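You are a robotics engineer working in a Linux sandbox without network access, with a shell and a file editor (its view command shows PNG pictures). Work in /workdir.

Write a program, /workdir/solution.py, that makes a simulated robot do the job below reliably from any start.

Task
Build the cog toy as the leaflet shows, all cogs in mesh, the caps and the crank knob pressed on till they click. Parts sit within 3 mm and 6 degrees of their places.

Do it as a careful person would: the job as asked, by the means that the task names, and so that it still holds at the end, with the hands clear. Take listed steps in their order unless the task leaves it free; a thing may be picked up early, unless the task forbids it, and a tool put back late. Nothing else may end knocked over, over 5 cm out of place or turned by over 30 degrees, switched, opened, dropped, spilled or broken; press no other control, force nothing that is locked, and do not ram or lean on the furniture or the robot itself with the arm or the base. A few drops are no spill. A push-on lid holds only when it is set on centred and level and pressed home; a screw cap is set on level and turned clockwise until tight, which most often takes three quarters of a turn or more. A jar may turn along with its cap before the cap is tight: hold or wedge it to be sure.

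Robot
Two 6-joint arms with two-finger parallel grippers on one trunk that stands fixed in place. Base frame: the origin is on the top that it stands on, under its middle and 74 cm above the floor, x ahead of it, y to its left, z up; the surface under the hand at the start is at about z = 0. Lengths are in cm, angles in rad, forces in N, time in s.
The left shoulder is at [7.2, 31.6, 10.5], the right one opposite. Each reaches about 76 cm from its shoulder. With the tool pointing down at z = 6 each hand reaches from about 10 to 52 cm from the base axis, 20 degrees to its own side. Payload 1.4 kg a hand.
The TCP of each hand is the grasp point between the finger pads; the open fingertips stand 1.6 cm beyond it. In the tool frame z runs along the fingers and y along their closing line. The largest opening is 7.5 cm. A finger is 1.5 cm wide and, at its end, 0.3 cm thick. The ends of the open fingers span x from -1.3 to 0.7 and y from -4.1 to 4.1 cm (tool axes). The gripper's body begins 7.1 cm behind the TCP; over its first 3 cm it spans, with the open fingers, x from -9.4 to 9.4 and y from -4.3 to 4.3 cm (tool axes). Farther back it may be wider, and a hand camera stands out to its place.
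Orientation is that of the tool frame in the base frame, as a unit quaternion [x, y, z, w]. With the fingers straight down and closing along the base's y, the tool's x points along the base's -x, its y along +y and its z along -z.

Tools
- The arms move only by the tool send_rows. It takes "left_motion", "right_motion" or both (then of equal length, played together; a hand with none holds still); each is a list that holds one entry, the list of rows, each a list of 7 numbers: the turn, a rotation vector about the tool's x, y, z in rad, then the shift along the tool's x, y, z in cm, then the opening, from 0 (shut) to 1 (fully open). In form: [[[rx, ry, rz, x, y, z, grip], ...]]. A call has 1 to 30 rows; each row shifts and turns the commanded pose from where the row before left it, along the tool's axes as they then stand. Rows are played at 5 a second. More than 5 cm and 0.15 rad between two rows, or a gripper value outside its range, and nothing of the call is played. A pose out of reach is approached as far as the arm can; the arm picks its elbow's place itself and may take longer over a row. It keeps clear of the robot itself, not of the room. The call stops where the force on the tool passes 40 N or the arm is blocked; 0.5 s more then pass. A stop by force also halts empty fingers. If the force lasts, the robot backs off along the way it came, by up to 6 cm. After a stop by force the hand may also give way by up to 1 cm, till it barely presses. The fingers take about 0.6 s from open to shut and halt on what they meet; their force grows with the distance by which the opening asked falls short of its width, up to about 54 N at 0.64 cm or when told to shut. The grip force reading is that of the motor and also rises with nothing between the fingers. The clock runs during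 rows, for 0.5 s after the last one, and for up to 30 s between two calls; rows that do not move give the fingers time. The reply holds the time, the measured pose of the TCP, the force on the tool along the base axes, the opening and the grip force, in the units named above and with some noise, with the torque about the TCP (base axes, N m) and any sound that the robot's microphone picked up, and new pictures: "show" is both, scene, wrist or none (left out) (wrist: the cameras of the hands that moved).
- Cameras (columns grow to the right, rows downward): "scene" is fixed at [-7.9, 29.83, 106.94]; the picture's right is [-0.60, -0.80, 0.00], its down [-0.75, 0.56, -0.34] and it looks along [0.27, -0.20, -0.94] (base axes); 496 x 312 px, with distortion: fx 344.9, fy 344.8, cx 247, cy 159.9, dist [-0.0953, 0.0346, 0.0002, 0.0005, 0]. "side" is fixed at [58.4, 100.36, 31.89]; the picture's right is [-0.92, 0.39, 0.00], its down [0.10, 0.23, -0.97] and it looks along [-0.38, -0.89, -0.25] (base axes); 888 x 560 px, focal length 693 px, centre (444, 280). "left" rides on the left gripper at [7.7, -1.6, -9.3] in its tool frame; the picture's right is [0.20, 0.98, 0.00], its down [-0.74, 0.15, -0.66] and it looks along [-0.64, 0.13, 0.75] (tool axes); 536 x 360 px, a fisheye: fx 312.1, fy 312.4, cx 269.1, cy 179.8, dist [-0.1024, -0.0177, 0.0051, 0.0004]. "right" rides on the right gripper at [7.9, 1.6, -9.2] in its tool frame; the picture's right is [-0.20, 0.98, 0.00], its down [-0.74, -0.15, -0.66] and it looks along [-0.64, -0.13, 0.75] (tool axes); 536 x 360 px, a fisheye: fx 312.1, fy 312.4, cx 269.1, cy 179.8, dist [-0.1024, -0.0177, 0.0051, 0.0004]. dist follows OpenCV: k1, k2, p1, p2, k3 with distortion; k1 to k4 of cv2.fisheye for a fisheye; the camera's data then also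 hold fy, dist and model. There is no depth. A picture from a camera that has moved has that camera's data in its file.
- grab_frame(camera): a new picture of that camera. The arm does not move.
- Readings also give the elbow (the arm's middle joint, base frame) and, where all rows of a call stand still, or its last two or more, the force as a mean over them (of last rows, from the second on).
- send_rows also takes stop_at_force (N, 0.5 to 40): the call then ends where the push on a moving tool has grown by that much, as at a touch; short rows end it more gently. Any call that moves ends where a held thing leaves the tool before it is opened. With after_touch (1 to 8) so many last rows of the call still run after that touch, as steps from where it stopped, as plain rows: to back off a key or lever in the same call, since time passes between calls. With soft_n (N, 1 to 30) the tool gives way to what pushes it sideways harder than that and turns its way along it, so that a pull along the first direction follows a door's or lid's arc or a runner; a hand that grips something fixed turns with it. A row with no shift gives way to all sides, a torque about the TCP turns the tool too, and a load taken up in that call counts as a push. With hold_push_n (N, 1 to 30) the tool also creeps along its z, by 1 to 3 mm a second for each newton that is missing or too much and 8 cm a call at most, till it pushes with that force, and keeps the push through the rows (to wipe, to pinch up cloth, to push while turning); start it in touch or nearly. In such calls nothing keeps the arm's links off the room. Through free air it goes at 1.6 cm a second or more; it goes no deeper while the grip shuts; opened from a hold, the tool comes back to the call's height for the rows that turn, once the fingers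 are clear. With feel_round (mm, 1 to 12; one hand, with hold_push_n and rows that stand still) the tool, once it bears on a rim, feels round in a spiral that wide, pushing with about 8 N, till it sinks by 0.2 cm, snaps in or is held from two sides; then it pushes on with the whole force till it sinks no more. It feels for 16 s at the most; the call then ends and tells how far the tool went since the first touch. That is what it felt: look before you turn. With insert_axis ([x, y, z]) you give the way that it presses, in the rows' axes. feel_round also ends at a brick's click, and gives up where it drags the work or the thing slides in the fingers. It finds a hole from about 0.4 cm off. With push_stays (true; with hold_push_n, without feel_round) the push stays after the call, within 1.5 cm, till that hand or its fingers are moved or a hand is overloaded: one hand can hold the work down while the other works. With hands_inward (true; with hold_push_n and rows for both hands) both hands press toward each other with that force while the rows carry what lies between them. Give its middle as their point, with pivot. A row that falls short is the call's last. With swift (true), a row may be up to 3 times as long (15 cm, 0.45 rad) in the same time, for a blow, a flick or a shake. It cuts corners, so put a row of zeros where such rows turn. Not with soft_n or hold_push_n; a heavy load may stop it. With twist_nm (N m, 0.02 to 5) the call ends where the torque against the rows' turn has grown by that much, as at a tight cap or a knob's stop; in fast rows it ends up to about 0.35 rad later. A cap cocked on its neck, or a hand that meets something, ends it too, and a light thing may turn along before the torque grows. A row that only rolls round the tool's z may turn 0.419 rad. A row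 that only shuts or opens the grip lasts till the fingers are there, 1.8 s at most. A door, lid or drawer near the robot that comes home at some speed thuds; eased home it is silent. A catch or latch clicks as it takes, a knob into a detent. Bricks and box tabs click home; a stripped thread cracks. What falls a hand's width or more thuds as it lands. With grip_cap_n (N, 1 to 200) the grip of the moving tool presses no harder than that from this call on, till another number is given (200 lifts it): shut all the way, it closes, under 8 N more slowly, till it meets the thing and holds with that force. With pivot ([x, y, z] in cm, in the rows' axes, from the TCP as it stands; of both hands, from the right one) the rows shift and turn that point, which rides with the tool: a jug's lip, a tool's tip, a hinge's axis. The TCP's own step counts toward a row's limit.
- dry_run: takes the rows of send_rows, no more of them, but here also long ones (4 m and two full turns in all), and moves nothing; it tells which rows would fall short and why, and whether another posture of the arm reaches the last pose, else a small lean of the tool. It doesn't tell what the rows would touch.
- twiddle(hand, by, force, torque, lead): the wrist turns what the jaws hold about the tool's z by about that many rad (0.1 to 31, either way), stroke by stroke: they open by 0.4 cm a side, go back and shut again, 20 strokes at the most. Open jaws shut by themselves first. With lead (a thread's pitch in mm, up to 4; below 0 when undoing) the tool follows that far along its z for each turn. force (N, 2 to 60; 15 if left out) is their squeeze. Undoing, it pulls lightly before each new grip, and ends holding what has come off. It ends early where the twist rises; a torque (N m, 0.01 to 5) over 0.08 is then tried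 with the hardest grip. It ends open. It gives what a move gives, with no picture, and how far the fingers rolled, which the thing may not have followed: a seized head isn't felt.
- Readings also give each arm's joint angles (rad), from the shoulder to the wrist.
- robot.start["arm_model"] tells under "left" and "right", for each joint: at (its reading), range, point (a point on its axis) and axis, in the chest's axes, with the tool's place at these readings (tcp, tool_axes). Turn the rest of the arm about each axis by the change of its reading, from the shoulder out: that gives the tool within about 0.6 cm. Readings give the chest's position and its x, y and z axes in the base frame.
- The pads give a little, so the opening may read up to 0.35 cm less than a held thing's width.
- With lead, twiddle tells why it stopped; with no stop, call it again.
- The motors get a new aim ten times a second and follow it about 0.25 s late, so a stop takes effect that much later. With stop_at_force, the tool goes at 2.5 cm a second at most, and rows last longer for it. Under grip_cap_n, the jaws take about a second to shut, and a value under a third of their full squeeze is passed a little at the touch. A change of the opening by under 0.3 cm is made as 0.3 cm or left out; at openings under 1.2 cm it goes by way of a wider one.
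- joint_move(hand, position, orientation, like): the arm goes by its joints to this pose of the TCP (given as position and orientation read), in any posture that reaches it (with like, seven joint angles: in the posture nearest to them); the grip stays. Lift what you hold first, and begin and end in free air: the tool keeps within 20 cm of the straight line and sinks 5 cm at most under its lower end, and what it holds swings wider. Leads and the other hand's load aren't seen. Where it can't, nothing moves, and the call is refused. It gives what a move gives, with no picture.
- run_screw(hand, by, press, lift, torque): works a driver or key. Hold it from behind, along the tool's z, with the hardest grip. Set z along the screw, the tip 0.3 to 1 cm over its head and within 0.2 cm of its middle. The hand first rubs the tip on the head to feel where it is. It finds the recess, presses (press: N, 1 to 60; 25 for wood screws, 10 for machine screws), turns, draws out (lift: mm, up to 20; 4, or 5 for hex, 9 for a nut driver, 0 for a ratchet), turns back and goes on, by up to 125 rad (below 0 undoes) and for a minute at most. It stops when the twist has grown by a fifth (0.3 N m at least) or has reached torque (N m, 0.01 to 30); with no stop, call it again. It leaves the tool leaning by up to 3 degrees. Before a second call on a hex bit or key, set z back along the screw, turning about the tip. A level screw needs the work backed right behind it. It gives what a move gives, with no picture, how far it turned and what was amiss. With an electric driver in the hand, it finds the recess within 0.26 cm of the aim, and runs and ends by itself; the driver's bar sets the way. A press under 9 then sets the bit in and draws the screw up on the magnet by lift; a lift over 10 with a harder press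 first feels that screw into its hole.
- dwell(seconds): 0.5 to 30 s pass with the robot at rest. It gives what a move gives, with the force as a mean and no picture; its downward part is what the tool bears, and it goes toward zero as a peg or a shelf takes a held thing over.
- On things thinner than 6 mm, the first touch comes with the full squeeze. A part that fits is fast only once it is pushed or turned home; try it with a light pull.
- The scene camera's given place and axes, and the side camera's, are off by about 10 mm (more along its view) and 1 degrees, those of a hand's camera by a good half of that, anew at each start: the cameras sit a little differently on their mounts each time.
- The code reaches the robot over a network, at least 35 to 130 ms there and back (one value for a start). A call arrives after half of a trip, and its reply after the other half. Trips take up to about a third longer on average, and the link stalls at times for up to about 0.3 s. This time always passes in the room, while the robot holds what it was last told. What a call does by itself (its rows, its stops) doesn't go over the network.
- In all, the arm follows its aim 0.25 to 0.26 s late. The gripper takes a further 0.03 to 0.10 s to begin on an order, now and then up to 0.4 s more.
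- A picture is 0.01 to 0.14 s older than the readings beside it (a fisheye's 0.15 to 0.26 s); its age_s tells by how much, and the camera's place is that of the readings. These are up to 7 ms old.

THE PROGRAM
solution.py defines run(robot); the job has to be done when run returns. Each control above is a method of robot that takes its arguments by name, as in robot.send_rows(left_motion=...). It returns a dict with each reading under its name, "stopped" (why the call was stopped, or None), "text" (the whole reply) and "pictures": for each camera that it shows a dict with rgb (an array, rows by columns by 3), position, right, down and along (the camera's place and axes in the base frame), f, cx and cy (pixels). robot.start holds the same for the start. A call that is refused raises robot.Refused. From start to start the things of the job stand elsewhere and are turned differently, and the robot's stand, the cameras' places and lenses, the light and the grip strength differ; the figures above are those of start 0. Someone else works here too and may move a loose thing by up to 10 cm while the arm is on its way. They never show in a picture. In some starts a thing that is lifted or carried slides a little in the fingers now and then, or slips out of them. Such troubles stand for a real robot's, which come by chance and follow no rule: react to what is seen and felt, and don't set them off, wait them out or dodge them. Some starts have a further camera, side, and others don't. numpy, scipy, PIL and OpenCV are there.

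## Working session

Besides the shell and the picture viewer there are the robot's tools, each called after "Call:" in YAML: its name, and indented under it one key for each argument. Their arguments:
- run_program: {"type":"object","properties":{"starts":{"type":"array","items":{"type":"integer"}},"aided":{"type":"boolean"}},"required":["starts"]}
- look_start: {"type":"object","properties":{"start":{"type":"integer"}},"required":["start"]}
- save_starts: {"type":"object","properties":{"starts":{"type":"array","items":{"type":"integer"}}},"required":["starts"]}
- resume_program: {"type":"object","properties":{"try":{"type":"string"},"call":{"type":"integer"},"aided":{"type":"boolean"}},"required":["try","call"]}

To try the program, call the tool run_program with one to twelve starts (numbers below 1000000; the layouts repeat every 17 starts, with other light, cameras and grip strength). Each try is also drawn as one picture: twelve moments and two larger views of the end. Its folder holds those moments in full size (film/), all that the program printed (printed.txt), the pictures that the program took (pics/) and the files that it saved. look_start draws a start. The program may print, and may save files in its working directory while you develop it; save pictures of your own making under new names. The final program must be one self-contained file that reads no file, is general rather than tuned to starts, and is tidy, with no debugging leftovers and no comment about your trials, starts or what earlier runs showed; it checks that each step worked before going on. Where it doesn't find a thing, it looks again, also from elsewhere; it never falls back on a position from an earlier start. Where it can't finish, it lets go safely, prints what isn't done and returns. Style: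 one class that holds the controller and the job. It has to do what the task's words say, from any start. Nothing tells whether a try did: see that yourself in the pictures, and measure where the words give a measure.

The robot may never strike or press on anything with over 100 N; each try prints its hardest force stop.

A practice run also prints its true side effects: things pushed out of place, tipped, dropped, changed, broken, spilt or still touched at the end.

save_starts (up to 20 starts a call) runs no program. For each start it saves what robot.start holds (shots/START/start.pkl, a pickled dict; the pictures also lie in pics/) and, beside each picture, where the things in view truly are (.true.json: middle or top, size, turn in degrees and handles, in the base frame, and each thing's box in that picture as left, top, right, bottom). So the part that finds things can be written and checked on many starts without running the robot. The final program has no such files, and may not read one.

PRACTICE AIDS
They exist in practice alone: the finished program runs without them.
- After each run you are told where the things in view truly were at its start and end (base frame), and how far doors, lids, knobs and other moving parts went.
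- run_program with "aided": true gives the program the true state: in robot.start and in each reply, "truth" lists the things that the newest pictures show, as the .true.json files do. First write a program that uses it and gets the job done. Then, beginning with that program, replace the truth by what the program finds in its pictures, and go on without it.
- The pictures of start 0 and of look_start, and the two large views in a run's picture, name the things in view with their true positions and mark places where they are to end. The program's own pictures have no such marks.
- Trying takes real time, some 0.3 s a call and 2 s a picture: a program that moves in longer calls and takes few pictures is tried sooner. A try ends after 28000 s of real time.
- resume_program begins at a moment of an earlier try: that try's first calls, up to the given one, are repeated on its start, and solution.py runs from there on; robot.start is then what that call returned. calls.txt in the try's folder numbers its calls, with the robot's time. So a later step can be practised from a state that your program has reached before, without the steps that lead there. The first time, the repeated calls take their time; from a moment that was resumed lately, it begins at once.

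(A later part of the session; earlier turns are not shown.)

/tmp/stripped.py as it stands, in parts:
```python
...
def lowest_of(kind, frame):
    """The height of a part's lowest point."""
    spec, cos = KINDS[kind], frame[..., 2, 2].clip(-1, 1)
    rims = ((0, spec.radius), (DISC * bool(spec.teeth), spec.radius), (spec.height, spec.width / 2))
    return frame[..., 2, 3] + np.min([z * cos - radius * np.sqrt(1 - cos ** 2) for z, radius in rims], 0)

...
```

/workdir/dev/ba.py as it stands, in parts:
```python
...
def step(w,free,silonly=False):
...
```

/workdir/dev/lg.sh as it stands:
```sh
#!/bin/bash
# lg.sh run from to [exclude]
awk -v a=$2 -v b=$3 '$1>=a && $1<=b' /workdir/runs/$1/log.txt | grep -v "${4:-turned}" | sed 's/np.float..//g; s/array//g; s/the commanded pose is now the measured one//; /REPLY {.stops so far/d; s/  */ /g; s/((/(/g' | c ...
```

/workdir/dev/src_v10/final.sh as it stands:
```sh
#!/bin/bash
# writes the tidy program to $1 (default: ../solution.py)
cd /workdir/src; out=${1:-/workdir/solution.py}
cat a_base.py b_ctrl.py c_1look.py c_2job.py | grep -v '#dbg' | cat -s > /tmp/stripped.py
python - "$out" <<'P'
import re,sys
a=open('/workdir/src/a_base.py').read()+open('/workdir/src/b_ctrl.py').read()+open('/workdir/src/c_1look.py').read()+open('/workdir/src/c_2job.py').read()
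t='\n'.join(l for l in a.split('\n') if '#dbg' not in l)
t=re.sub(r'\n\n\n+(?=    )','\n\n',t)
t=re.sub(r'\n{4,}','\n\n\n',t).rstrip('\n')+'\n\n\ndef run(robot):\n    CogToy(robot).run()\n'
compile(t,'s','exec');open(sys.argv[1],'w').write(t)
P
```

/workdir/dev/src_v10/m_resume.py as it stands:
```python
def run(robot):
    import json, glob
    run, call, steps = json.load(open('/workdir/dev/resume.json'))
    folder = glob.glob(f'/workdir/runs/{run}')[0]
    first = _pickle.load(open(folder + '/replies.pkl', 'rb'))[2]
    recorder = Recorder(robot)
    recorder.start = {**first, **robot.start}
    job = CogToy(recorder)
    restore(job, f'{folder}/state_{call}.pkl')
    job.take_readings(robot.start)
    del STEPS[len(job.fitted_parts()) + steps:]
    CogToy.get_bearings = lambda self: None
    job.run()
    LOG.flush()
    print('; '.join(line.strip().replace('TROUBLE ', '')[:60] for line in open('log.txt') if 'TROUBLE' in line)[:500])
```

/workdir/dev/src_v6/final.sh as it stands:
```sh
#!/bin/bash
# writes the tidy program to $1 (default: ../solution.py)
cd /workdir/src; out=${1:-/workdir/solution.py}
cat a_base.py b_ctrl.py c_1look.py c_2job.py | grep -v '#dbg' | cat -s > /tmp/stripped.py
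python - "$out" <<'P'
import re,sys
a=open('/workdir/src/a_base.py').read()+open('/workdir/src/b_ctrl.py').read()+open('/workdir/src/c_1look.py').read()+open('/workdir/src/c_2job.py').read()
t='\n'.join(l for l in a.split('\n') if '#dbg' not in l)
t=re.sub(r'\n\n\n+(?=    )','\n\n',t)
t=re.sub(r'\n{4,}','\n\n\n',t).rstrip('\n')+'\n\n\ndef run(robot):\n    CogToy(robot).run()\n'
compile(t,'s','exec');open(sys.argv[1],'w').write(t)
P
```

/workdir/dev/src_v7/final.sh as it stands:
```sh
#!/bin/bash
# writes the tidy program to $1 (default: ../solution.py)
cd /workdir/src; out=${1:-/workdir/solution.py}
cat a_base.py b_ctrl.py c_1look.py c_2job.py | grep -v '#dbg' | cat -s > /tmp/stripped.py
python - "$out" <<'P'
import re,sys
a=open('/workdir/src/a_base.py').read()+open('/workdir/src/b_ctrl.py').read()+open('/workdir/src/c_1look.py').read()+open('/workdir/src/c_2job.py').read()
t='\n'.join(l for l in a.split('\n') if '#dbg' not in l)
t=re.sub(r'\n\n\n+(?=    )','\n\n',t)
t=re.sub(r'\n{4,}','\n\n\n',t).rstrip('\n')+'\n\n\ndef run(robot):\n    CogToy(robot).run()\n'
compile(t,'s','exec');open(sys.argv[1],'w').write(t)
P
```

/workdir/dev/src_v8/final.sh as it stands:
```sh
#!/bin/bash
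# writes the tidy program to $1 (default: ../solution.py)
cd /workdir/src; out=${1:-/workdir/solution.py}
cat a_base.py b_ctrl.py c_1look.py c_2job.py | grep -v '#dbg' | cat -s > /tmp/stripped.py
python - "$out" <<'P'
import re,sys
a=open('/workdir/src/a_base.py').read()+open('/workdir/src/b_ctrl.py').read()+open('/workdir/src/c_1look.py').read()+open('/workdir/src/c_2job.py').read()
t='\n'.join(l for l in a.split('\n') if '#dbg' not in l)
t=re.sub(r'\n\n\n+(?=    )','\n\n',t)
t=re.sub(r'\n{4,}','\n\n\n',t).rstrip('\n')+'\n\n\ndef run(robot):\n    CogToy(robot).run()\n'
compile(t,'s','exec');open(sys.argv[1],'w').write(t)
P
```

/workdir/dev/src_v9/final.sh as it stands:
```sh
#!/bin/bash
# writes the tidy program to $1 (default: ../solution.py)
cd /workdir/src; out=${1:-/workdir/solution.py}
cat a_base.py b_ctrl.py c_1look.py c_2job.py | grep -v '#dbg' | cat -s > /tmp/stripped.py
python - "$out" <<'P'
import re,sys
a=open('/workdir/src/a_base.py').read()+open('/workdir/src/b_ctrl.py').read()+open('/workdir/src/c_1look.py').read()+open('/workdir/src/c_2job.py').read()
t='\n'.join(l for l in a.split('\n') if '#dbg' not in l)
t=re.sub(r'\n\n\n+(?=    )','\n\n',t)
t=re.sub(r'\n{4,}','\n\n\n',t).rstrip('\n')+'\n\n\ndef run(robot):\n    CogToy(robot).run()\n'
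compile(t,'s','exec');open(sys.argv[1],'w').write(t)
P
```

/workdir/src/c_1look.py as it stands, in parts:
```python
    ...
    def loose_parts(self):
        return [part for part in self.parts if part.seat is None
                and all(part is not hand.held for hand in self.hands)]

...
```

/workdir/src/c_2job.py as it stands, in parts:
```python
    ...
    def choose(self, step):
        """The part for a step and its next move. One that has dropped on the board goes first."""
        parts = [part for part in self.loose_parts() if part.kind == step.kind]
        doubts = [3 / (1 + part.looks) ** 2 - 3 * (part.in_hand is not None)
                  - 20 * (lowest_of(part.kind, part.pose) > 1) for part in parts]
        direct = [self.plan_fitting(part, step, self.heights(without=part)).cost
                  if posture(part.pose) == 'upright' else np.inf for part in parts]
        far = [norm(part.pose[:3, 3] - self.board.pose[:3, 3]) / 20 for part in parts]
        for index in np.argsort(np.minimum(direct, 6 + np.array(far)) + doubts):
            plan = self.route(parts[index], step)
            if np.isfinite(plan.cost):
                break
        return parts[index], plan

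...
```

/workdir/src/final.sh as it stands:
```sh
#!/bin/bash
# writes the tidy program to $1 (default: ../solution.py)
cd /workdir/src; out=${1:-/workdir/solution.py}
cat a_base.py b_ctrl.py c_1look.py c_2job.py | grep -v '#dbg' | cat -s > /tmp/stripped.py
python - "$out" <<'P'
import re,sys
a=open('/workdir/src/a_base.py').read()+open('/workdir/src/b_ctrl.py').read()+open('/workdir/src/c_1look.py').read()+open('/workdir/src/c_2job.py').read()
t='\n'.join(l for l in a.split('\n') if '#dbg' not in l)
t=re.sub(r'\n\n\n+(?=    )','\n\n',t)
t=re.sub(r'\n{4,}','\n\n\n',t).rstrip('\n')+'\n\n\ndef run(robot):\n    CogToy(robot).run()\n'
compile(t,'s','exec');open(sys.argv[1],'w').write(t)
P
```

View /workdir/v/a.png

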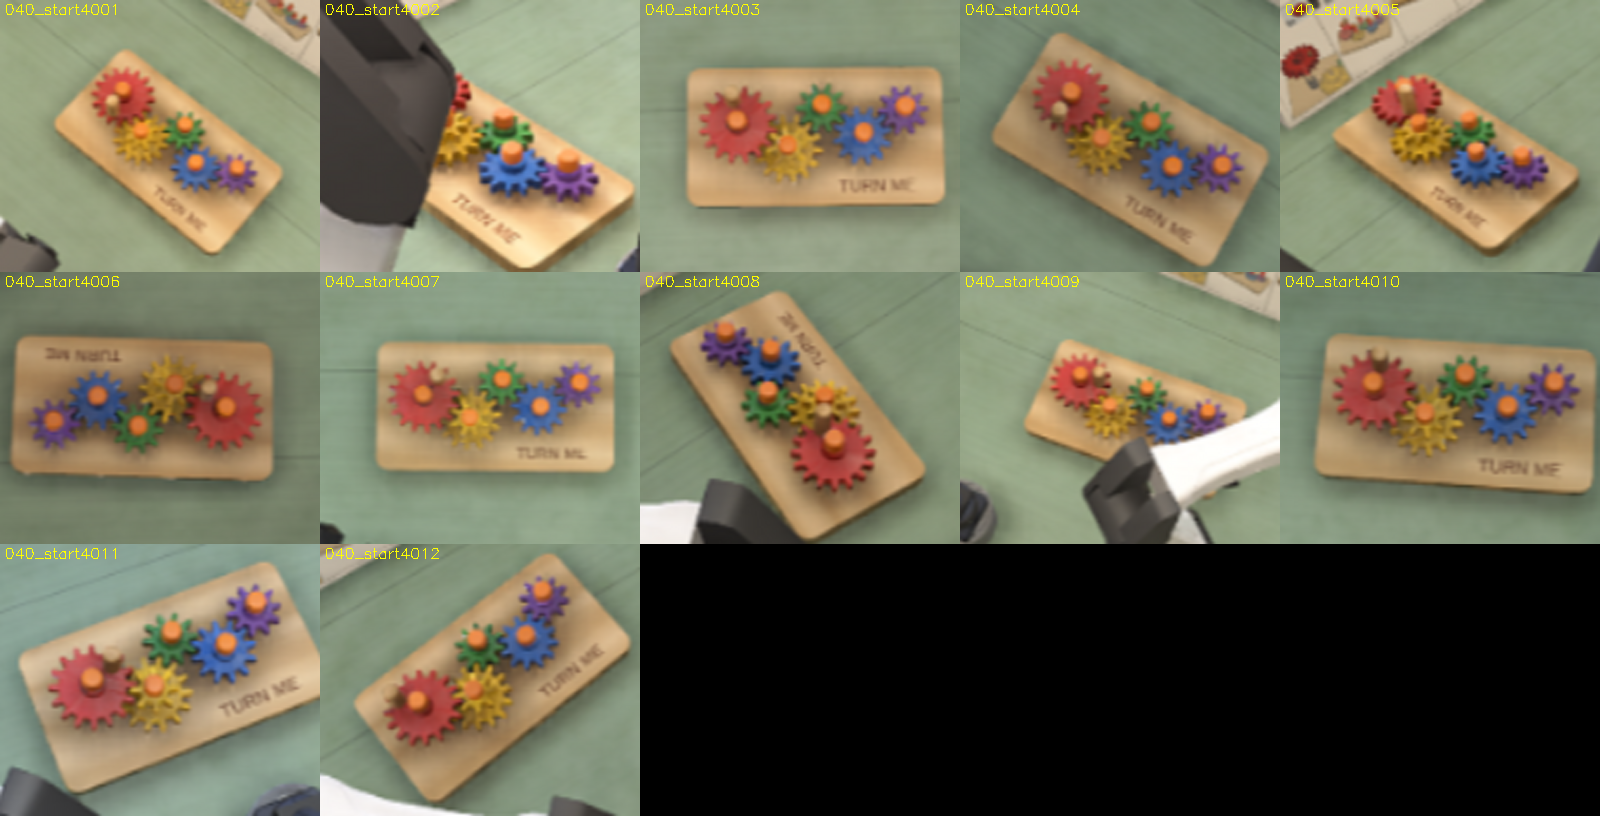

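```bash
cd /workdir; tail -14 runs/040_start4002/log.txt | sed 's/np.float..//g; s/  */ /g' | cut -c1-130; ls runs/040_start4002/film | tail -4; for d in runs/040_*; do echo -n "$(grep -c "'snap" $d/log.txt)/$(grep -c "pop" $d/log.txt) "; done; echo; dev/lg.sh 040_start4001 425 440 turned 170
```

```text
380 glide [-0.02 -0.29 -1.06] miss [0.05 0.04 0.27] [-0.03 -0.17 0.2 ] F [-1.0, 0.4, -0.4]
380 held 0.92 0 28 [ 0.01 0.07 0.03 0. -0.01 -0. ]
380 red cog turned -0.0 0.79 163
380 board 0.84 266 [ 0.07 -0.04 0.03 0. 0. -0. ] [0.02 0.02 0.04]
381 glide [ 0.02 -0.22 -0.66] miss [-0.02 -0.11 -0.19] [ 0.12 0.28 -0.09] F [-2.2, 2.1, -1.1]
382 glide [ 0.02 0.11 -0.11] miss [-0. -0.12 0.05] [ 0.15 0.4 -0.2 ] F [-0.9, 0.6, -0.4]
383 glide [ 0. 0.12 -0.05] miss [-0. -0.07 -0.45] [ 0.21 0.45 -0.15] F [0.6, -0.8, -0.1]
384 glide [ 0. 0. -1.15] miss [0.07 0.13 0.37] [ 0.12 -0.53 0.07] F [0.7, 0.8, 1.5]
385 glide [ 0. 0. -2.2] miss [-0.04 0.02 1.94] [-1.29 -1.08 0.05] F [0.1, 0.4, 8.8]
386 REPLY {'heard': 'snap'} opening 1.66
386 glide [ 0. 0. -1.2] miss [-0.07 -0.02 1.02] [-0.61 -0.62 -0.05] F [0.1, 0.8, 12.7]
387 glide [0. 0. 2.61] miss [ 0.08 -0.06 -2.3 ] [1.03 1.35 0.08] F [-1.1, 0.9, 4.3]
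389 glide [0. 0. 3.5] miss [ 0.01 0.02 -0.5 ] [0.24 0.28 0.07] F [-1.2, 0.2, -0.5]
390 travel left [18.03 42.01 14. ] way 1 back 0 rows 19 1.64 1.2
08_301s.png
09_419s.png
10_524s.png
11_618s.png
6/0 6/0 6/0 6/0 6/0 6/0 6/0 6/0 6/0 6/0 6/0 6/0 
426 travel right [21.17 -1.84 7.5 ] way 2 back 0 rows 17 3.9 1.2
427 hover (0.31), 43, ([-0.53, 0.73, -0. , 0. , 0. , 0. ]), ([0.03, 0.04, 0.09])) [ 0. -0.03]
427 new knob [ 33.54 -10.23 7.71] upright
427 seen [ 33.54 -10.23 7.71] upright True 0.73 0.58
427 new knob [20.43 -0.94 1.95] upright
427 seen [20.43 -0.94 1.95] upright False 0.95 0.93
427 TROUBLE the knob was not where it had been
427 == knob 0 free ([34.04, -9.38, 5.97]), 'upright', (1.1)) right board open 3.4 lean 0.12 tilts 30 0
430 travel right [ 33.08 -11.02 12.99] way 4 back 0 rows 13 1.27 1.2
431 hover (0.43), 40, ([-0.35, -0.14, 0.08, 0.03, 0.01, -0.04]), ([0.14, 0.14, 0.19])) [ 0. -0.3]
432 glide [ 0.05 -0.13 -2.32] miss [-0. 0.01 0.08] [ 0.06 -0.14 0.01] F [0.2, 0.4, 0.4]
433 glide [ 0. -0.01 -0.88] miss [ 0.07 -0.03 0.27] [ 0.26 -0.33 0.03] F [-0.4, -1.3, 1.2]
434 gripped 0.0
435 TROUBLE the fingers missed the knob
436 glide [0. 0. 2.] miss [-0.25 -0.1 -0.5 ] [-0.6 0.88 -0. ] F [-0.6, -0.4, 0.0]
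436 == knob 0 free ([20.43, -0.94, -0.05]), 'upright', (0.7)) right board open 3.4 lean 0.0 tilts 0 0
439 travel right [20.41 -0.87 7.45] way 2 back 0 rows 12 1.43 1.2
440 hover (0.94), 48, ([-0.03, 0.04, -0.04, 0. , 0. , -0. ]), ([0.01, 0.04, 0.08])) [0. 0.]
```

```bash
cd /workdir; python - <<'P'
import sys;sys.path.insert(0,'/workdir/dev');from ed import *
sub(J,'''        """The part for a step and its next move. One that has dropped on the board goes first."""
        parts = [part for part in self.loose_parts() if part.kind == step.kind]
        doubts = [3 / (1 + part.looks) ** 2 - 3 * (part.in_hand is not None)
                  - 20 * (lowest_of(part.kind, part.pose) > 1) for part in parts]
''','''        """The part for a step and its next move. One that has dropped on the board goes first; but
        what looks like the knob there goes last, as it may be a mistake."""
        parts = [part for part in self.loose_parts() if part.kind == step.kind]
        on_board = 20 if step.kind == 'knob' else -20
        doubts = [3 / (1 + part.looks) ** 2 - 3 * (part.in_hand is not None)
                  + on_board * (lowest_of(part.kind, part.pose) > 1) for part in parts]
''')
P
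dev/lg.sh 040_start4004 138 172 'turned\|glide' 170; dev/lg.sh 040_start4004 405 415 'turned\|glide' 170; grep -n "def register" -A48 src/c_1look.py
```

```text
138 == tall spacer 0 held ([17.96, 32.99, 3.27]), 'upright', (0.8)) left board open 1.9 lean -0.01 tilts 11 10
139 travel left [28.93 4.31 11.91] way 1 back 0 rows 16 1.34 1.12
140 REPLY {'stopped': 'stopped in row 7 (left hand): the held thing left the tool; '} opening 0.0
142 TROUBLE the tall spacer slipped out of the fingers
142 == search tall spacer
144 travel left [19.61 22.38 10. ] way 1 back 0 rows 1 5.64 1.2
146 travel left [23.11 25.88 10. ] way 1 back 0 rows 13 6.4 1.2
148 travel left [23.11 18.88 10. ] way 1 back 0 rows 25 6.39 1.2
149 follow [0.29 0.12 0. ]
149 seat [0.75 0.75 0. ] [0. 0. 0.]
149 new tall spacer [23.85 24.63 0.97] lying
149 seen [23.85 24.63 0.97] lying False 0.75 0.73
149 seen [23.8 24.74 0.94] lying False 0.75 0.73
149 seen [23.93 24.74 0.99] lying False 0.81 0.79
149 == tall spacer 0 free ([24.91, 24.05, 0.99]), 'lying', (20.8)) left [12. -2.64 0.3 ] open 3.6 lean -0.0 tilts 25 51
151 travel left [23.68 25.24 5.32] way 1 back 0 rows 6 1.61 1.2
152 hover (0.8), 54, ([ 0.15, -0.02, 0.02, 0. , 0. , 0.01]), ([0.01, 0.01, 0.07])) [ 0. -0.]
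155 gripped 1.95
156 == tall spacer 0 held ([24.5 , 23.57, 4.24]), 'lying', (6.9)) left [12. -2.64 0.3 ] open 1.9 lean 0.0 tilts 25 47
157 travel left [11.99 -2.41 5.74] way 2 back 0 rows 31 1.32 1.08
159 held 0.73 3 25 [ 0.35 0.07 0.3 0.01 -0.09 0. ]
163 == tall spacer 0 free ([12.08, -3.15, 0. ]), 'upright', (0.6)) right board open 3.6 lean 0.0 tilts 10 10
164 travel left [18.02 42.03 14. ] way 1 back 0 rows 19 2.06 1.2
167 travel right [12.05 -3.27 6.2 ] way 1 back 0 rows 17 2.3 1.2
168 hover (0.39), 73, ([-0.49, 0.47, -0. , 0. , 0. , 0. ]), ([0.02, 0.05, 0.07])) [ 0. -0.]
168 new tall spacer [12.05 -1.15 1.27] upright
168 seen [12.05 -1.15 1.27] upright False 0.95 0.95
168 TROUBLE the tall spacer was not where it had been
168 == tall spacer 0 free ([12.05, -1.15, 0.07]), 'upright', (1.0)) left board open 3.6 lean 0.0 tilts 0 0
169 travel right [ 18.02 -42.01 14. ] way 1 back 0 rows 17 2.42 1.2
172 travel left [12.07 -1.22 6.17] way 1 back 0 rows 17 2.39 1.2
405 travel right [ 18.02 -42.01 14. ] way 1 back 0 rows 31 3.28 1.2
408 travel left [36.2 27.45 7.5 ] way 1 back 0 rows 8 2.02 1.2
409 hover (0.35), 42, ([ 0.63, -0.86, 0.02, -0. , -0. , -0. ]), ([0.05, 0.01, 0.09])) [ 0. -0.55]
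409 new knob [35. 26.46 1.93] upright
409 seen [35. 26.46 1.93] upright False 0.98 0.96
409 TROUBLE the knob was not where it had been
409 == knob 0 free ([35. , 26.46, -0.07]), 'upright', (0.9)) left board open 3.4 lean 0.0 tilts 0 0
410 travel left [35.06 26.4 7.43] way 1 back 0 rows 7 2.11 1.2
411 hover (1.0), 48, ([ 0.07, -0.03, -0.03, 0. , -0. , 0. ]), ([0.03, 0.02, 0.08])) [ 0. -0.9]
414 gripped 1.66
380:    def register(self, views, lost=None):
381-        """Updates the list of loose parts from these views, the best fit having the last word.
382-        One kind may be looked for anywhere."""
383-        for part, view in product(self.loose_parts(), views):
384-            middle = middle_of(part.kind, part.pose)
385-            pixels = pixels_of(view, middle + np.c_[circle(.5, 8), np.zeros(8)])
386-            if lookup(shows(view, 'table'), pixels).all() and norm(middle - view.camera[:3, 3]) < 35:
387-                self.log('  gone', part.kind, middle)  #dbg
388-                self.forget(part)
389-        for kind in dict.fromkeys(step.kind for step in STEPS[len(self.fitted_parts()):]):
390-            fits = []
391-            for view in views:
392-                witnesses = [other for other in views if other is not view] if kind == lost else None
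393-                fits += [(self.identify(view, kind, ray, witnesses), view)
394-                         for ray in self.blobs(view, kind, kind == lost)]
395-            for found, view in sorted((each for each in fits if each[0]), key=lambda each: each[0].score):
396-                part = self.part_at(kind, found.pose)
397-                part.mark = None if kind == lost else part.mark
398-                self.take_sighting(view, part, found)
399-                if kind == lost:  #dbg
400-                    self.log('  seen', middle_of(kind, found.pose), posture(found.pose), found.odd, round(found.support, 2), round(found.score, 2))  #dbg
401-
402-    def drop_doubles(self):
403-        """Of two loose parts at one place, the less often seen is a mistake."""
404-        kept = []
405-        for part in sorted(self.loose_parts(), key=lambda part: -part.looks):
406-            if any(norm(middle_of(part.kind, part.pose) - middle_of(other.kind, other.pose))
407-                   < max(1.5, KINDS[other.kind].radius, KINDS[part.kind].radius) for other in kept):
408-                self.log('  double', part.kind, part.pose[:3, 3], part.looks)  #dbg
409-                self.parts = [other for other in self.parts if other is not part]
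410-            else:
411-                kept.append(part)
412-
413-    def part_at(self, kind, frame):
414-        """The loose part at this pose: a known one, or a new one."""
415-        middle = middle_of(kind, frame)
416-        for part in self.loose_parts():
417-            if part.kind == kind and norm(middle_of(kind, part.pose) - middle) < 1.9:
418-                return part
419-        self.log('  new', kind, middle, posture(frame))  #dbg
420-        return self.add_part(kind, frame)
421-
422-    def sweep(self, hand):
423-        """Views that show the hand's half of the table."""
424-        views, hand.grip = [], 1.
425-        for stance in SURVEY:
426-            with suppress(RuntimeError):
427-                self.travel(hand, self.stance(hand, *stance), not views, still=2, show='wrist')
428-                views.append(self.snapshot(hand))
```

```bash
cd /workdir; src/final.sh; rm -rf dev/src_v11; cp -r src dev/src_v11; wc -l solution.py; grep -c "dbg\|self.log\|Recorder" solution.py; tail -22 solution.py; md5sum solution.py
```

```text
2143 solution.py
0
        for hand in sorted(self.hands, key=lambda hand: not hand.held):
            try:
                if hand.held:
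                    self.set_aside(hand)
                self.park(hand)
            except (RuntimeError, self.robot.Refused) as trouble:
                print(f'The {hand.name} hand stays where it is, because {trouble}.')

    def run(self):
        try:
            self.get_bearings()
            self.build()
        except (RuntimeError, self.robot.Refused) as trouble:
            missing = [f'{step.kind} at axle {step.axle + 1}' for step in STEPS[len(self.fitted_parts()):]]
            print(f'Stopped because {trouble}. Not put on: {", ".join(missing)}.')
        else:
            print('The cog toy is built.')
        self.finish()


def run(robot):
    CogToy(robot).run()
62454ddf45d37b9aaaf6e442d79e2a69  solution.py
```

Call:
run_program:
  starts: [5010,5011,5012,5013,5014,5015,5016,5017,5018,5019,5020,5021]

```text
start 5010: the program ran to its end; ended at 513 s after 357 calls; force stops 0; side effects: none; picture: runs/041_start5010/film.png
truly, at the start (base frame, cm): cog board middle [28.7, 16.2, 3.7], turned -90.0 degrees; red cog middle [11.9, 1.2, 1.1], turned -108.0 degrees; tall spacer middle [45.9, 16.0, 1.2], turned 140.0 degrees; yellow cog middle [18.7, 42.7, 1.4], turned 133.0 degrees; short spacer middle [37.1, 50.4, 0.5], turned 38.0 degrees; green cog middle [16.9, -23.2, 1.1], turned -107.0 degrees; short spacer middle [15.9, 10.3, 0.5], turned 64.0 degrees; blue cog middle [39.6, 41.6, 1.1], turned 11.0 degrees; short spacer middle [45.0, 30.8, 0.5], turned 61.0 degrees; purple cog middle [41.5, -22.0, 1.1], turned -97.0 degrees; short spacer middle [41.4, 10.5, 0.5], turned -70.0 degrees; axle cap middle [31.4, 45.5, 0.8], turned -75.0 degrees; axle cap middle [27.0, 61.8, 0.8], turned 2.0 degrees; axle cap middle [47.0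, 8.6, 0.8], turned 74.0 degrees; axle cap middle [29.5, -24.2, 0.8], turned 158.0 degrees; axle cap middle [18.1, -11.3, 0.8], turned 87.0 degrees
truly, at the end (base frame, cm): cog board middle [28.8, 16.2, 3.7], turned -90.0 degrees; red cog middle [29.5, 25.1, 5.5], turned -33.0 degrees; tall spacer middle [29.5, 25.0, 3.2], turned 100.0 degrees; yellow cog middle [27.0, 19.5, 4.3], turned 18.0 degrees; short spacer middle [31.5, 6.3, 2.5], turned -38.0 degrees; green cog middle [31.6, 15.7, 4.0], turned -174.0 degrees; blue cog middle [28.5, 11.1, 4.0], turned -39.0 degrees; short spacer middle [27.0, 19.5, 2.5], turned 29.0 degrees; purple cog middle [31.5, 6.4, 4.0], turned 41.0 degrees; short spacer middle [28.5, 11.1, 2.5], turned -86.0 degrees; axle cap middle [29.5, 25.0, 7.4], turned -120.0 degrees; axle cap middle [27.0, 19.5, 6.4], turned -86.0 degrees; axle cap middle [28.5, 11.0, 5.9], turned -31.0 degrees; axle cap middle [31.4, 6.3, 5.9], turned -51.0 degrees; axle cap middle [31.6, 15.6, 5.9], turned 72.0 degrees; crank knob middle [31.8, 23.5, 7.6], turned 52.0 degrees
The cog toy is built.

start 5011: the program ran to its end; ended at 533 s after 359 calls; force stops 0; side effects: none; picture: runs/041_start5011/film.png
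truly, at the start (base frame, cm): cog board middle [29.2, -0.2, 3.7], turned -7.0 degrees; red cog middle [26.0, -28.9, 1.1], turned -120.0 degrees; tall spacer middle [42.6, 22.7, 1.2], turned 13.0 degrees; yellow cog middle [21.9, 18.2, 1.4], turned -81.0 degrees; short spacer middle [44.7, 16.4, 0.5], turned -61.0 degrees; green cog middle [50.5, -37.6, 1.1], turned -39.0 degrees; short spacer middle [25.7, 32.7, 0.5], turned 21.0 degrees; blue cog middle [35.2, 33.3, 1.1], turned 115.0 degrees; short spacer middle [37.4, -27.4, 0.5], turned -146.0 degrees; purple cog middle [16.4, -15.0, 1.1], turned 90.0 degrees; short spacer middle [50.5, -28.2, 0.5], turned 20.0 degrees; axle cap middle [33.4, 18.9, 0.8], turned 91.0 degrees; axle cap middle [45.4, 43.6, 0.8], turned -4.0 degrees; axle cap middle [25.4, 37.1, 0.8], turned -85.0 degrees; axle cap middle [36.2, -35.1, 0.8], turned 26.0 degrees; axle cap middle [32.4, -13.1, 0.8], turned 118.0 degrees
truly, at the end (base frame, cm): cog board middle [29.2, -0.2, 3.7], turned -7.0 degrees; red cog middle [20.5, 1.6, 5.5], turned 6.0 degrees; tall spacer middle [20.6, 1.7, 3.2], turned -28.0 degrees; yellow cog middle [25.7, -1.6, 4.3], turned -130.0 degrees; short spacer middle [25.7, -1.5, 2.5], turned -127.0 degrees; green cog middle [30.1, 2.7, 4.0], turned 16.0 degrees; short spacer middle [30.1, 2.6, 2.5], turned 1.0 degrees; blue cog middle [34.3, -1.0, 4.0], turned -14.0 degrees; short spacer middle [34.4, -1.1, 2.5], turned -19.0 degrees; purple cog middle [39.3, 1.3, 4.0], turned 56.0 degrees; axle cap middle [20.5, 1.6, 7.4], turned 57.0 degrees; axle cap middle [34.3, -1.1, 5.9], turned -144.0 degrees; axle cap middle [30.1, 2.6, 5.9], turned -150.0 degrees; axle cap middle [39.3, 1.3, 5.9], turned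 69.0 degrees; axle cap middle [25.7, -1.5, 6.4], turned 158.0 degrees; crank knob middle [23.2, 1.9, 7.6], turned -119.0 degrees
The cog toy is built.

start 5012: the program ran to its end; ended at 631 s after 527 calls; force stops 0; side effects: none; picture: runs/041_start5012/film.png
truly, at the start (base frame, cm): cog board middle [24.6, -16.0, 3.7], turned -86.0 degrees; red cog middle [15.1, -43.9, 1.1], turned 141.0 degrees; tall spacer middle [54.5, -1.8, 1.2], turned -69.0 degrees; yellow cog middle [0.6, -14.5, 1.4], turned 176.0 degrees; short spacer middle [24.5, 5.3, 0.5], turned 177.0 degrees; green cog middle [3.3, -56.8, 1.1], turned 105.0 degrees; short spacer middle [27.6, 13.1, 0.5], turned 27.0 degrees; blue cog middle [19.8, 15.1, 1.1], turned 35.0 degrees; short spacer middle [38.0, -25.9, 0.5], turned 71.0 degrees; purple cog middle [39.2, -60.1, 1.1], turned -139.0 degrees; short spacer middle [28.5, -50.6, 0.5], turned -151.0 degrees; axle cap middle [6.4, 14.9, 0.8], turned -158.0 degrees; axle cap middle [13.1, 23.9, 0.8], turned 41.0 degrees; axle cap middle [37.4, -18.7, 0.8], turned -120.0 degrees; axle cap middle [44.3, -30.9, 0.8], turned -165.0 degrees; axle cap middle [29.4, -55.0, 0.8], turned -125.0 degrees
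truly, at the end (base frame, cm): cog board middle [24.7, -16.0, 3.7], turned -86.0 degrees; red cog middle [24.9, -7.1, 5.5], turned -142.0 degrees; tall spacer middle [24.9, -7.2, 3.2], turned 169.0 degrees; yellow cog middle [22.7, -12.8, 4.3], turned -120.0 degrees; green cog middle [27.6, -16.5, 4.0], turned -119.0 degrees; blue cog middle [24.7, -21.2, 4.0], turned 72.0 degrees; short spacer middle [22.7, -12.8, 2.5], turned 117.0 degrees; purple cog middle [27.8, -25.8, 4.0], turned -8.0 degrees; short spacer middle [24.7, -21.1, 2.5], turned -72.0 degrees; axle cap middle [24.7, -21.2, 5.9], turned 159.0 degrees; axle cap middle [27.9, -25.7, 5.9], turned -15.0 degrees; axle cap middle [24.9, -7.2, 7.4], turned -86.0 degrees; axle cap middle [27.6, -16.4, 5.9], turned -43.0 degrees; axle cap middle [22.7, -12.8, 6.4], turned -33.0 degrees; crank knob middle [22.8, -8.8, 7.6], turned -156.0 degrees; orange two-by-three brick middle [27.9, 77.2, 1.2], turned -89.0 degrees
The cog toy is built.

start 5013: the program ran to its end; ended at 638 s after 435 calls; force stops 0; side effects: none; picture: runs/041_start5013/film.png
truly, at the start (base frame, cm): cog board middle [29.9, -13.1, 3.7], turned -90.0 degrees; red cog middle [24.6, -53.1, 1.1], turned 3.0 degrees; tall spacer middle [42.6, -3.1, 1.2], turned 119.0 degrees; yellow cog middle [36.2, 12.6, 1.4], turned 12.0 degrees; short spacer middle [37.2, 4.9, 0.5], turned 76.0 degrees; green cog middle [18.9, -36.5, 1.1], turned -176.0 degrees; short spacer middle [12.0, 17.6, 0.5], turned -137.0 degrees; blue cog middle [35.5, 34.5, 1.1], turned -99.0 degrees; short spacer middle [15.7, -12.2, 0.5], turned -33.0 degrees; purple cog middle [37.5, -40.7, 1.1], turned 178.0 degrees; short spacer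 middle [24.2, -30.5, 0.5], turned -10.0 degrees; axle cap middle [49.8, 20.0, 0.8], turned -54.0 degrees; axle cap middle [19.6, 22.3, 0.8], turned 169.0 degrees; axle cap middle [24.0, 10.8, 0.8], turned -152.0 degrees; axle cap middle [48.4, -30.2, 0.8], turned -175.0 degrees; axle cap middle [47.2, -26.0, 0.8], turned 98.0 degrees
truly, at the end (base frame, cm): cog board middle [29.9, -13.0, 3.7], turned -90.0 degrees; red cog middle [30.7, -4.2, 5.5], turned -16.0 degrees; tall spacer middle [30.7, -4.2, 3.2], turned 136.0 degrees; yellow cog middle [28.2, -9.7, 4.3], turned -18.0 degrees; short spacer middle [29.6, -18.3, 2.5], turned 61.0 degrees; green cog middle [32.8, -13.6, 4.0], turned -89.0 degrees; short spacer middle [32.5, -23.0, 2.5], turned 166.0 degrees; blue cog middle [29.6, -18.3, 4.0], turned 130.0 degrees; short spacer middle [28.2, -9.7, 2.5], turned -48.0 degrees; purple cog middle [32.6, -23.0, 4.0], turned -158.0 degrees; short spacer middle [32.8, -13.6, 2.5], turned 94.0 degrees; axle cap middle [32.6, -23.0, 5.9], turned -173.0 degrees; axle cap middle [29.6, -18.2, 5.9], turned 62.0 degrees; axle cap middle [32.8, -13.7, 5.9], turned -93.0 degrees; axle cap middle [28.2, -9.8, 6.4], turned -54.0 degrees; axle cap middle [30.7, -4.2, 7.4], turned -6.0 degrees
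The cog toy is built.

start 5014: the program ran to its end; ended at 530 s after 361 calls; force stops 0; side effects: none; picture: runs/041_start5014/film.png
truly, at the start (base frame, cm): cog board middle [20.0, 4.6, 3.7], turned -88.0 degrees; red cog middle [14.0, -18.8, 1.1], turned 16.0 degrees; tall spacer middle [33.5, 9.4, 1.2], turned -174.0 degrees; yellow cog middle [36.5, 20.1, 1.4], turned 98.0 degrees; short spacer middle [41.5, 7.4, 0.5], turned 55.0 degrees; green cog middle [26.0, -35.9, 1.1], turned -109.0 degrees; short spacer middle [45.0, 49.6, 0.5], turned -153.0 degrees; blue cog middle [29.2, 47.7, 1.1], turned 39.0 degrees; short spacer middle [27.3, -14.4, 0.5], turned 35.0 degrees; purple cog middle [46.0, -31.5, 1.1], turned -4.0 degrees; short spacer middle [35.3, -23.0, 0.5], turned 155.0 degrees; axle cap middle [22.5, 33.5, 0.8], turned -53.0 degrees; axle cap middle [36.1, 34.0, 0.8], turned -71.0 degrees; axle cap middle [42.2, 2.4, 0.8], turned -27.0 degrees; axle cap middle [48.2, 14.2, 0.8], turned 72.0 degrees; axle cap middle [31.6, -0.9, 0.8], turned 14.0 degrees
truly, at the end (base frame, cm): cog board middle [20.0, 4.6, 3.7], turned -88.0 degrees; red cog middle [20.4, 13.5, 5.5], turned -45.0 degrees; tall spacer middle [20.5, 13.4, 3.2], turned 171.0 degrees; yellow cog middle [18.1, 7.8, 4.3], turned 85.0 degrees; short spacer middle [19.9, -0.6, 2.5], turned 100.0 degrees; green cog middle [22.8, 4.1, 4.0], turned 24.0 degrees; short spacer middle [23.0, -5.3, 2.5], turned 128.0 degrees; blue cog middle [19.8, -0.6, 4.0], turned -110.0 degrees; purple cog middle [23.0, -5.2, 4.0], turned 63.0 degrees; short spacer middle [18.1, 7.9, 2.5], turned -71.0 degrees; axle cap middle [18.1, 7.8, 6.4], turned -143.0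 degrees; axle cap middle [20.5, 13.4, 7.4], turned -119.0 degrees; axle cap middle [19.8, -0.6, 5.9], turned -118.0 degrees; axle cap middle [23.0, -5.2, 5.9], turned 87.0 degrees; axle cap middle [22.9, 4.1, 5.9], turned 74.0 degrees; crank knob middle [22.4, 11.5, 7.6], turned -77.0 degrees
The cog toy is built.

start 5015: the program ran to its end; ended at 541 s after 367 calls; force stops 0; side effects: none; picture: runs/041_start5015/film.png
truly, at the start (base frame, cm): cog board middle [30.8, 21.1, 3.7], turned -82.0 degrees; red cog middle [16.3, -11.4, 1.1], turned 36.0 degrees; tall spacer middle [19.4, 59.5, 1.2], turned 150.0 degrees; yellow cog middle [13.2, 9.7, 1.4], turned 172.0 degrees; short spacer middle [49.7, 50.8, 0.5], turned -96.0 degrees; green cog middle [41.3, -0.9, 1.1], turned 9.0 degrees; short spacer middle [16.8, 18.0, 0.5], turned 142.0 degrees; blue cog middle [28.6, 45.5, 1.1], turned -111.0 degrees; short spacer middle [4.2, 8.7, 0.5], turned 146.0 degrees; purple cog middle [20.7, -23.9, 1.1], turned 122.0 degrees; short spacer middle [31.1, -30.2, 0.5], turned 15.0 degrees; axle cap middle [35.7, 58.7, 0.8], turned 93.0 degrees; axle cap middle [47.1, 38.9, 0.8], turned -16.0 degrees; axle cap middle [39.9, 46.3, 0.8], turned 10.0 degrees; axle cap middle [53.4, -18.2, 0.8], turned 172.0 degrees; axle cap middle [28.0, -14.8, 0.8], turned 52.0 degrees
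truly, at the end (base frame, cm): cog board middle [30.8, 21.1, 3.7], turned -82.0 degrees; red cog middle [30.4, 29.9, 5.5], turned 39.0 degrees; tall spacer middle [30.5, 29.9, 3.2], turned 85.0 degrees; yellow cog middle [28.6, 24.2, 4.3], turned -149.0 degrees; short spacer middle [31.2, 16.0, 2.5], turned 179.0 degrees; green cog middle [33.8, 20.9, 4.0], turned -67.0 degrees; blue cog middle [31.2, 15.9, 4.0], turned -176.0 degrees; short spacer middle [33.9, 20.9, 2.5], turned 138.0 degrees; purple cog middle [34.7, 11.7, 4.0], turned 44.0 degrees; short spacer middle [34.7, 11.6, 2.5], turned 65.0 degrees; axle cap middle [33.8, 20.9, 5.9], turned -37.0 degrees; axle cap middle [28.7, 24.2, 6.4], turned -112.0 degrees; axle cap middle [30.5, 30.0, 7.4], turned -14.0 degrees; axle cap middle [34.8, 11.6, 5.9], turned -152.0 degrees; axle cap middle [31.2, 16.0, 5.9], turned -75.0 degrees; crank knob middle [32.6, 31.6, 7.6], turned -4.0 degrees
The cog toy is built.

start 5016: the program ran to its end; ended at 649 s after 400 calls; force stops 0; side effects: none; picture: runs/041_start5016/film.png
truly, at the start (base frame, cm): cog board middle [26.5, -12.8, 3.7], turned -92.0 degrees; red cog middle [22.0, -36.6, 1.1], turned 11.0 degrees; tall spacer middle [9.5, 10.4, 1.2], turned -100.0 degrees; yellow cog middle [11.3, -3.6, 1.4], turned -73.0 degrees; short spacer middle [28.8, 13.9, 0.5], turned -50.0 degrees; green cog middle [32.9, -37.4, 1.1], turned -152.0 degrees; short spacer middle [42.7, -0.3, 0.5], turned -28.0 degrees; blue cog middle [33.8, 29.2, 1.1], turned 119.0 degrees; short spacer middle [41.0, -33.6, 0.5], turned 111.0 degrees; purple cog middle [53.6, -48.8, 1.1], turned -124.0 degrees; short spacer middle [49.1, -16.0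, 0.5], turned 61.0 degrees; axle cap middle [48.2, 8.2, 0.8], turned -8.0 degrees; axle cap middle [42.9, 11.3, 0.8], turned 0.0 degrees; axle cap middle [47.1, 29.4, 0.8], turned -46.0 degrees; axle cap middle [32.1, -47.1, 0.8], turned 165.0 degrees; axle cap middle [54.9, -39.6, 0.8], turned 4.0 degrees
truly, at the end (base frame, cm): cog board middle [26.5, -12.8, 3.7], turned -92.0 degrees; red cog middle [27.6, -4.1, 5.5], turned 104.0 degrees; tall spacer middle [27.6, -4.1, 3.2], turned -179.0 degrees; yellow cog middle [24.9, -9.5, 4.3], turned 179.0 degrees; green cog middle [29.4, -13.6, 4.0], turned -116.0 degrees; short spacer middle [26.1, -18.0, 2.5], turned -149.0 degrees; blue cog middle [26.1, -17.9, 4.0], turned 29.0 degrees; short spacer middle [24.9, -9.5, 2.5], turned 155.0 degrees; purple cog middle [28.8, -22.8, 4.0], turned -148.0 degrees; short spacer middle [29.4, -13.5, 2.5], turned -31.0 degrees; axle cap middle [28.9, -22.8, 5.9], turned -68.0 degrees; axle cap middle [24.8, -9.5, 6.4], turned -134.0 degrees; axle cap middle [29.4, -13.5, 5.9], turned 58.0 degrees; axle cap middle [27.6, -4.0, 7.4], turned -76.0 degrees; axle cap middle [26.1, -18.0, 5.9], turned -146.0 degrees; crank knob middle [26.9, -1.4, 7.6], turned 72.0 degrees
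The cog toy is built.

start 5017: the program ran to its end; ended at 707 s after 477 calls; force stops 0; side effects: none; picture: runs/041_start5017/film.png
truly, at the start (base frame, cm): cog board middle [22.9, -0.6, 3.7], turned -103.0 degrees; red cog middle [46.7, -36.4, 1.1], turned -103.0 degrees; tall spacer middle [8.8, 14.0, 1.2], turned -39.0 degrees; yellow cog middle [40.3, 9.1, 1.4], turned -106.0 degrees; short spacer middle [38.9, 36.5, 0.5], turned -115.0 degrees; green cog middle [39.4, -24.8, 1.1], turned 0.0 degrees; short spacer middle [11.9, 23.5, 0.5], turned 74.0 degrees; blue cog middle [18.1, 41.3, 1.1], turned 75.0 degrees; short spacer middle [14.3, -29.1, 0.5], turned 34.0 degrees; purple cog middle [47.1, -6.9, 1.1], turned -62.0 degrees; short spacer middle [35.9, -31.2, 0.5], turned 150.0 degrees; axle cap middle [37.7, 30.8, 0.8], turned 150.0 degrees; axle cap middle [18.8, 23.6, 0.8], turned 91.0 degrees; axle cap middle [37.6, 22.6, 0.8], turned 176.0 degrees; axle cap middle [35.1, -38.7, 0.8], turned 165.0 degrees; axle cap middle [19.2, -20.4, 0.8], turned -146.0 degrees
truly, at the end (base frame, cm): cog board middle [22.9, -0.6, 3.7], turned -103.0 degrees; red cog middle [25.6, 7.8, 5.5], turned -79.0 degrees; tall spacer middle [25.7, 7.8, 3.2], turned -21.0 degrees; yellow cog middle [21.9, 2.9, 4.3], turned -163.0 degrees; short spacer middle [21.9, 3.0, 2.5], turned 173.0 degrees; green cog middle [25.6, -1.9, 4.0], turned 46.0 degrees; short spacer middle [21.4, -5.6, 2.5], turned -107.0 degrees; blue cog middle [21.5, -5.6, 4.0], turned -6.0 degrees; short spacer middle [23.2, -10.9, 2.5], turned 73.0 degrees; purple cog middle [23.3, -10.9, 4.0], turned 49.0 degrees; short spacer middle [25.6, -1.9, 2.5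], turned -164.0 degrees; axle cap middle [21.9, 3.0, 6.4], turned 94.0 degrees; axle cap middle [23.3, -10.9, 5.9], turned 110.0 degrees; axle cap middle [25.6, 7.8, 7.4], turned 149.0 degrees; axle cap middle [21.5, -5.6, 5.9], turned -120.0 degrees; axle cap middle [25.6, -1.9, 5.9], turned -112.0 degrees
The cog toy is built.

start 5018: the program ran to its end; ended at 504 s after 357 calls; force stops 0; side effects: none; picture: runs/041_start5018/film.png
truly, at the start (base frame, cm): cog board middle [28.8, 19.7, 3.7], turned -88.0 degrees; red cog middle [18.7, -3.3, 1.1], turned -100.0 degrees; tall spacer middle [19.6, 48.5, 1.2], turned 132.0 degrees; yellow cog middle [44.8, 30.1, 1.4], turned 127.0 degrees; short spacer middle [36.7, 58.8, 0.5], turned 144.0 degrees; green cog middle [12.6, -16.7, 1.1], turned 49.0 degrees; short spacer middle [37.5, 52.6, 0.5], turned 180.0 degrees; blue cog middle [8.0, 44.8, 1.1], turned -14.0 degrees; short spacer middle [39.4, -0.2, 0.5], turned 115.0 degrees; purple cog middle [51.3, -11.3, 1.1], turned -170.0 degrees; short spacer middle [12.8, 18.2, 0.5], turned -161.0 degrees; axle cap middle [44.9, 40.5, 0.8], turned 120.0 degrees; axle cap middle [8.8, 55.1, 0.8], turned -174.0 degrees; axle cap middle [25.8, 52.1, 0.8], turned 178.0 degrees; axle cap middle [29.4, -7.7, 0.8], turned -26.0 degrees; axle cap middle [40.9, 9.8, 0.8], turned 137.0 degrees
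truly, at the end (base frame, cm): cog board middle [28.8, 19.7, 3.7], turned -88.0 degrees; red cog middle [29.3, 28.6, 5.5], turned -41.0 degrees; tall spacer middle [29.3, 28.6, 3.2], turned 119.0 degrees; yellow cog middle [26.9, 22.9, 4.3], turned 170.0 degrees; short spacer middle [28.6, 14.5, 2.5], turned -6.0 degrees; green cog middle [31.7, 19.2, 4.0], turned 83.0 degrees; short spacer middle [31.7, 19.2, 2.5], turned 106.0 degrees; blue cog middle [28.6, 14.5, 4.0], turned -160.0 degrees; short spacer middle [31.7, 9.9, 2.5], turned 131.0 degrees; purple cog middle [31.7, 9.9, 4.0], turned -130.0 degrees; axle cap middle [28.6, 14.5, 5.9], turned 16.0 degrees; axle cap middle [26.9, 23.0, 6.4], turned 97.0 degrees; axle cap middle [29.3, 28.6, 7.4], turned 134.0 degrees; axle cap middle [31.7, 9.9, 5.9], turned -99.0 degrees; axle cap middle [31.7, 19.2, 5.9], turned 92.0 degrees; crank knob middle [31.3, 26.8, 7.6], turned 84.0 degrees
The cog toy is built.

start 5019: the program ran to its end; ended at 1347 s after 1322 calls; force stops 0; side effects: none; picture: runs/041_start5019/film.png
truly, at the start (base frame, cm): cog board middle [29.9, -13.5, 3.7], turned -90.0 degrees; red cog middle [14.3, -17.0, 1.1], turned -83.0 degrees; tall spacer middle [38.7, 14.7, 1.2], turned -175.0 degrees; yellow cog middle [34.6, 29.7, 1.4], turned -29.0 degrees; short spacer middle [40.1, 10.0, 0.5], turned -73.0 degrees; green cog middle [25.0, -52.8, 1.1], turned 26.0 degrees; short spacer middle [35.7, 5.4, 0.5], turned -39.0 degrees; blue cog middle [25.5, 14.6, 1.1], turned -29.0 degrees; short spacer middle [34.7, -33.4, 0.5], turned 160.0 degrees; purple cog middle [18.8, -36.3, 1.1], turned 144.0 degrees; short spacer middle [53.7, -43.0, 0.5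], turned 63.0 degrees; axle cap middle [44.1, 15.0, 0.8], turned -173.0 degrees; axle cap middle [18.0, -2.5, 0.8], turned -49.0 degrees; axle cap middle [17.8, 22.9, 0.8], turned -82.0 degrees; axle cap middle [34.7, -37.6, 0.8], turned 63.0 degrees; axle cap middle [46.3, -30.1, 0.8], turned 99.0 degrees
truly, at the end (base frame, cm): cog board middle [29.9, -13.5, 3.7], turned -90.0 degrees; red cog middle [30.7, -4.7, 5.5], turned 131.0 degrees; tall spacer middle [30.7, -4.7, 3.2], turned 156.0 degrees; yellow cog middle [28.1, -10.3, 4.3], turned -130.0 degrees; short spacer middle [29.6, -18.7, 2.5], turned -178.0 degrees; green cog middle [32.8, -14.1, 4.0], turned 106.0 degrees; blue cog middle [29.6, -18.7, 4.0], turned 87.0 degrees; short spacer middle [28.1, -10.2, 2.5], turned -166.0 degrees; purple cog middle [32.6, -23.5, 4.0], turned -141.0 degrees; short spacer middle [32.8, -14.1, 2.5], turned -11.0 degrees; axle cap middle [29.6, -18.7, 5.9], turned 173.0 degrees; axle cap middle [32.6, -23.4, 5.9], turned -55.0 degrees; axle cap middle [32.8, -14.1, 5.9], turned -2.0 degrees; axle cap middle [30.7, -4.7, 7.4], turned -176.0 degrees; axle cap middle [28.1, -10.2, 6.4], turned 174.0 degrees; crank knob middle [28.9, -2.6, 7.6], turned 166.0 degrees
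The cog toy is built.

start 5020: the program ran to its end; ended at 888 s after 550 calls; force stops 0; side effects: none; picture: runs/041_start5020/film.png
truly, at the start (base frame, cm): cog board middle [33.1, -11.7, 3.7], turned -92.0 degrees; red cog middle [21.9, -41.1, 1.1], turned -97.0 degrees; tall spacer middle [7.4, -8.1, 1.2], turned 75.0 degrees; yellow cog middle [25.1, 19.9, 1.4], turned 14.0 degrees; short spacer middle [49.8, -13.1, 0.5], turned -124.0 degrees; green cog middle [23.2, -58.0, 1.1], turned 75.0 degrees; short spacer middle [36.2, 34.6, 0.5], turned -158.0 degrees; blue cog middle [39.9, 15.9, 1.1], turned 111.0 degrees; short spacer middle [44.7, -25.1, 0.5], turned 152.0 degrees; purple cog middle [53.2, -52.7, 1.1], turned 73.0 degrees; short spacer middle [31.3, -30.5, 0.5], turned -41.0 degrees; axle cap middle [47.7, 4.0, 0.8], turned 16.0 degrees; axle cap middle [37.5, 23.6, 0.8], turned -109.0 degrees; axle cap middle [26.1, 28.1, 0.8], turned 66.0 degrees; axle cap middle [11.4, -16.0, 0.8], turned -138.0 degrees; axle cap middle [46.7, -56.0, 0.8], turned 22.0 degrees
truly, at the end (base frame, cm): cog board middle [33.1, -11.7, 3.7], turned -92.0 degrees; red cog middle [34.2, -3.0, 5.5], turned -9.0 degrees; tall spacer middle [34.3, -2.9, 3.2], turned 60.0 degrees; yellow cog middle [31.4, -8.4, 4.3], turned -130.0 degrees; short spacer middle [32.6, -16.9, 2.5], turned -13.0 degrees; green cog middle [35.9, -12.5, 4.0], turned 99.0 degrees; short spacer middle [35.4, -21.8, 2.5], turned 79.0 degrees; blue cog middle [32.6, -16.9, 4.0], turned 0.0 degrees; short spacer middle [31.4, -8.3, 2.5], turned -169.0 degrees; purple cog middle [35.3, -21.8, 4.0], turned 101.0 degrees; short spacer middle [36.0, -12.5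, 2.5], turned -26.0 degrees; axle cap middle [35.3, -21.7, 5.9], turned -107.0 degrees; axle cap middle [31.5, -8.4, 6.4], turned 129.0 degrees; axle cap middle [32.6, -16.9, 5.9], turned -27.0 degrees; axle cap middle [34.2, -3.0, 7.4], turned 130.0 degrees; axle cap middle [36.0, -12.5, 5.9], turned -116.0 degrees
The cog toy is built.

start 5021: the program ran to its end; ended at 715 s after 461 calls; force stops 0; side effects: none; picture: runs/041_start5021/film.png
truly, at the start (base frame, cm): cog board middle [37.0, -15.9, 3.7], turned -45.0 degrees; red cog middle [66.0, -43.9, 1.1], turned 162.0 degrees; tall spacer middle [44.6, -1.2, 1.2], turned -92.0 degrees; yellow cog middle [12.4, -6.3, 1.4], turned 157.0 degrees; short spacer middle [7.6, 7.2, 0.5], turned 19.0 degrees; green cog middle [55.4, -50.9, 1.1], turned 169.0 degrees; short spacer middle [21.8, 6.6, 0.5], turned -47.0 degrees; blue cog middle [15.2, 23.6, 1.1], turned -148.0 degrees; short spacer middle [42.7, -49.0, 0.5], turned 161.0 degrees; purple cog middle [40.9, -38.9, 1.1], turned 60.0 degrees; short spacer middle [58.6, -31.1, 0.5], turned -82.0 degrees; axle cap middle [37.6, 5.1, 0.8], turned -7.0 degrees; axle cap middle [37.0, 15.2, 0.8], turned -63.0 degrees; axle cap middle [28.5, 12.0, 0.8], turned -48.0 degrees; axle cap middle [67.5, -24.6, 0.8], turned -83.0 degrees; axle cap middle [52.4, -26.0, 0.8], turned 124.0 degrees
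truly, at the end (base frame, cm): cog board middle [37.0, -15.9, 3.7], turned -45.0 degrees; red cog middle [31.3, -9.1, 5.5], turned -110.0 degrees; tall spacer middle [31.3, -9.1, 3.2], turned -84.0 degrees; yellow cog middle [33.4, -14.9, 4.3], turned 124.0 degrees; short spacer middle [40.5, -19.8, 2.5], turned 32.0 degrees; green cog middle [39.5, -14.2, 4.0], turned 0.0 degrees; short spacer middle [33.4, -14.8, 2.5], turned -92.0 degrees; blue cog middle [40.5, -19.8, 4.0], turned -102.0 degrees; short spacer middle [39.5, -14.2, 2.5], turned -155.0 degrees; purple cog middle [45.9, -21.0, 4.0], turned -176.0 degrees; short spacer middle [45.9, -21.0, 2.5], turned -96.0 degrees; axle cap middle [31.3, -9.1, 7.4], turned -113.0 degrees; axle cap middle [40.5, -19.8, 5.9], turned -79.0 degrees; axle cap middle [39.5, -14.3, 5.9], turned -154.0 degrees; axle cap middle [45.9, -21.0, 5.9], turned 6.0 degrees; axle cap middle [33.4, -14.8, 6.4], turned -117.0 degrees
The cog toy is built.
```

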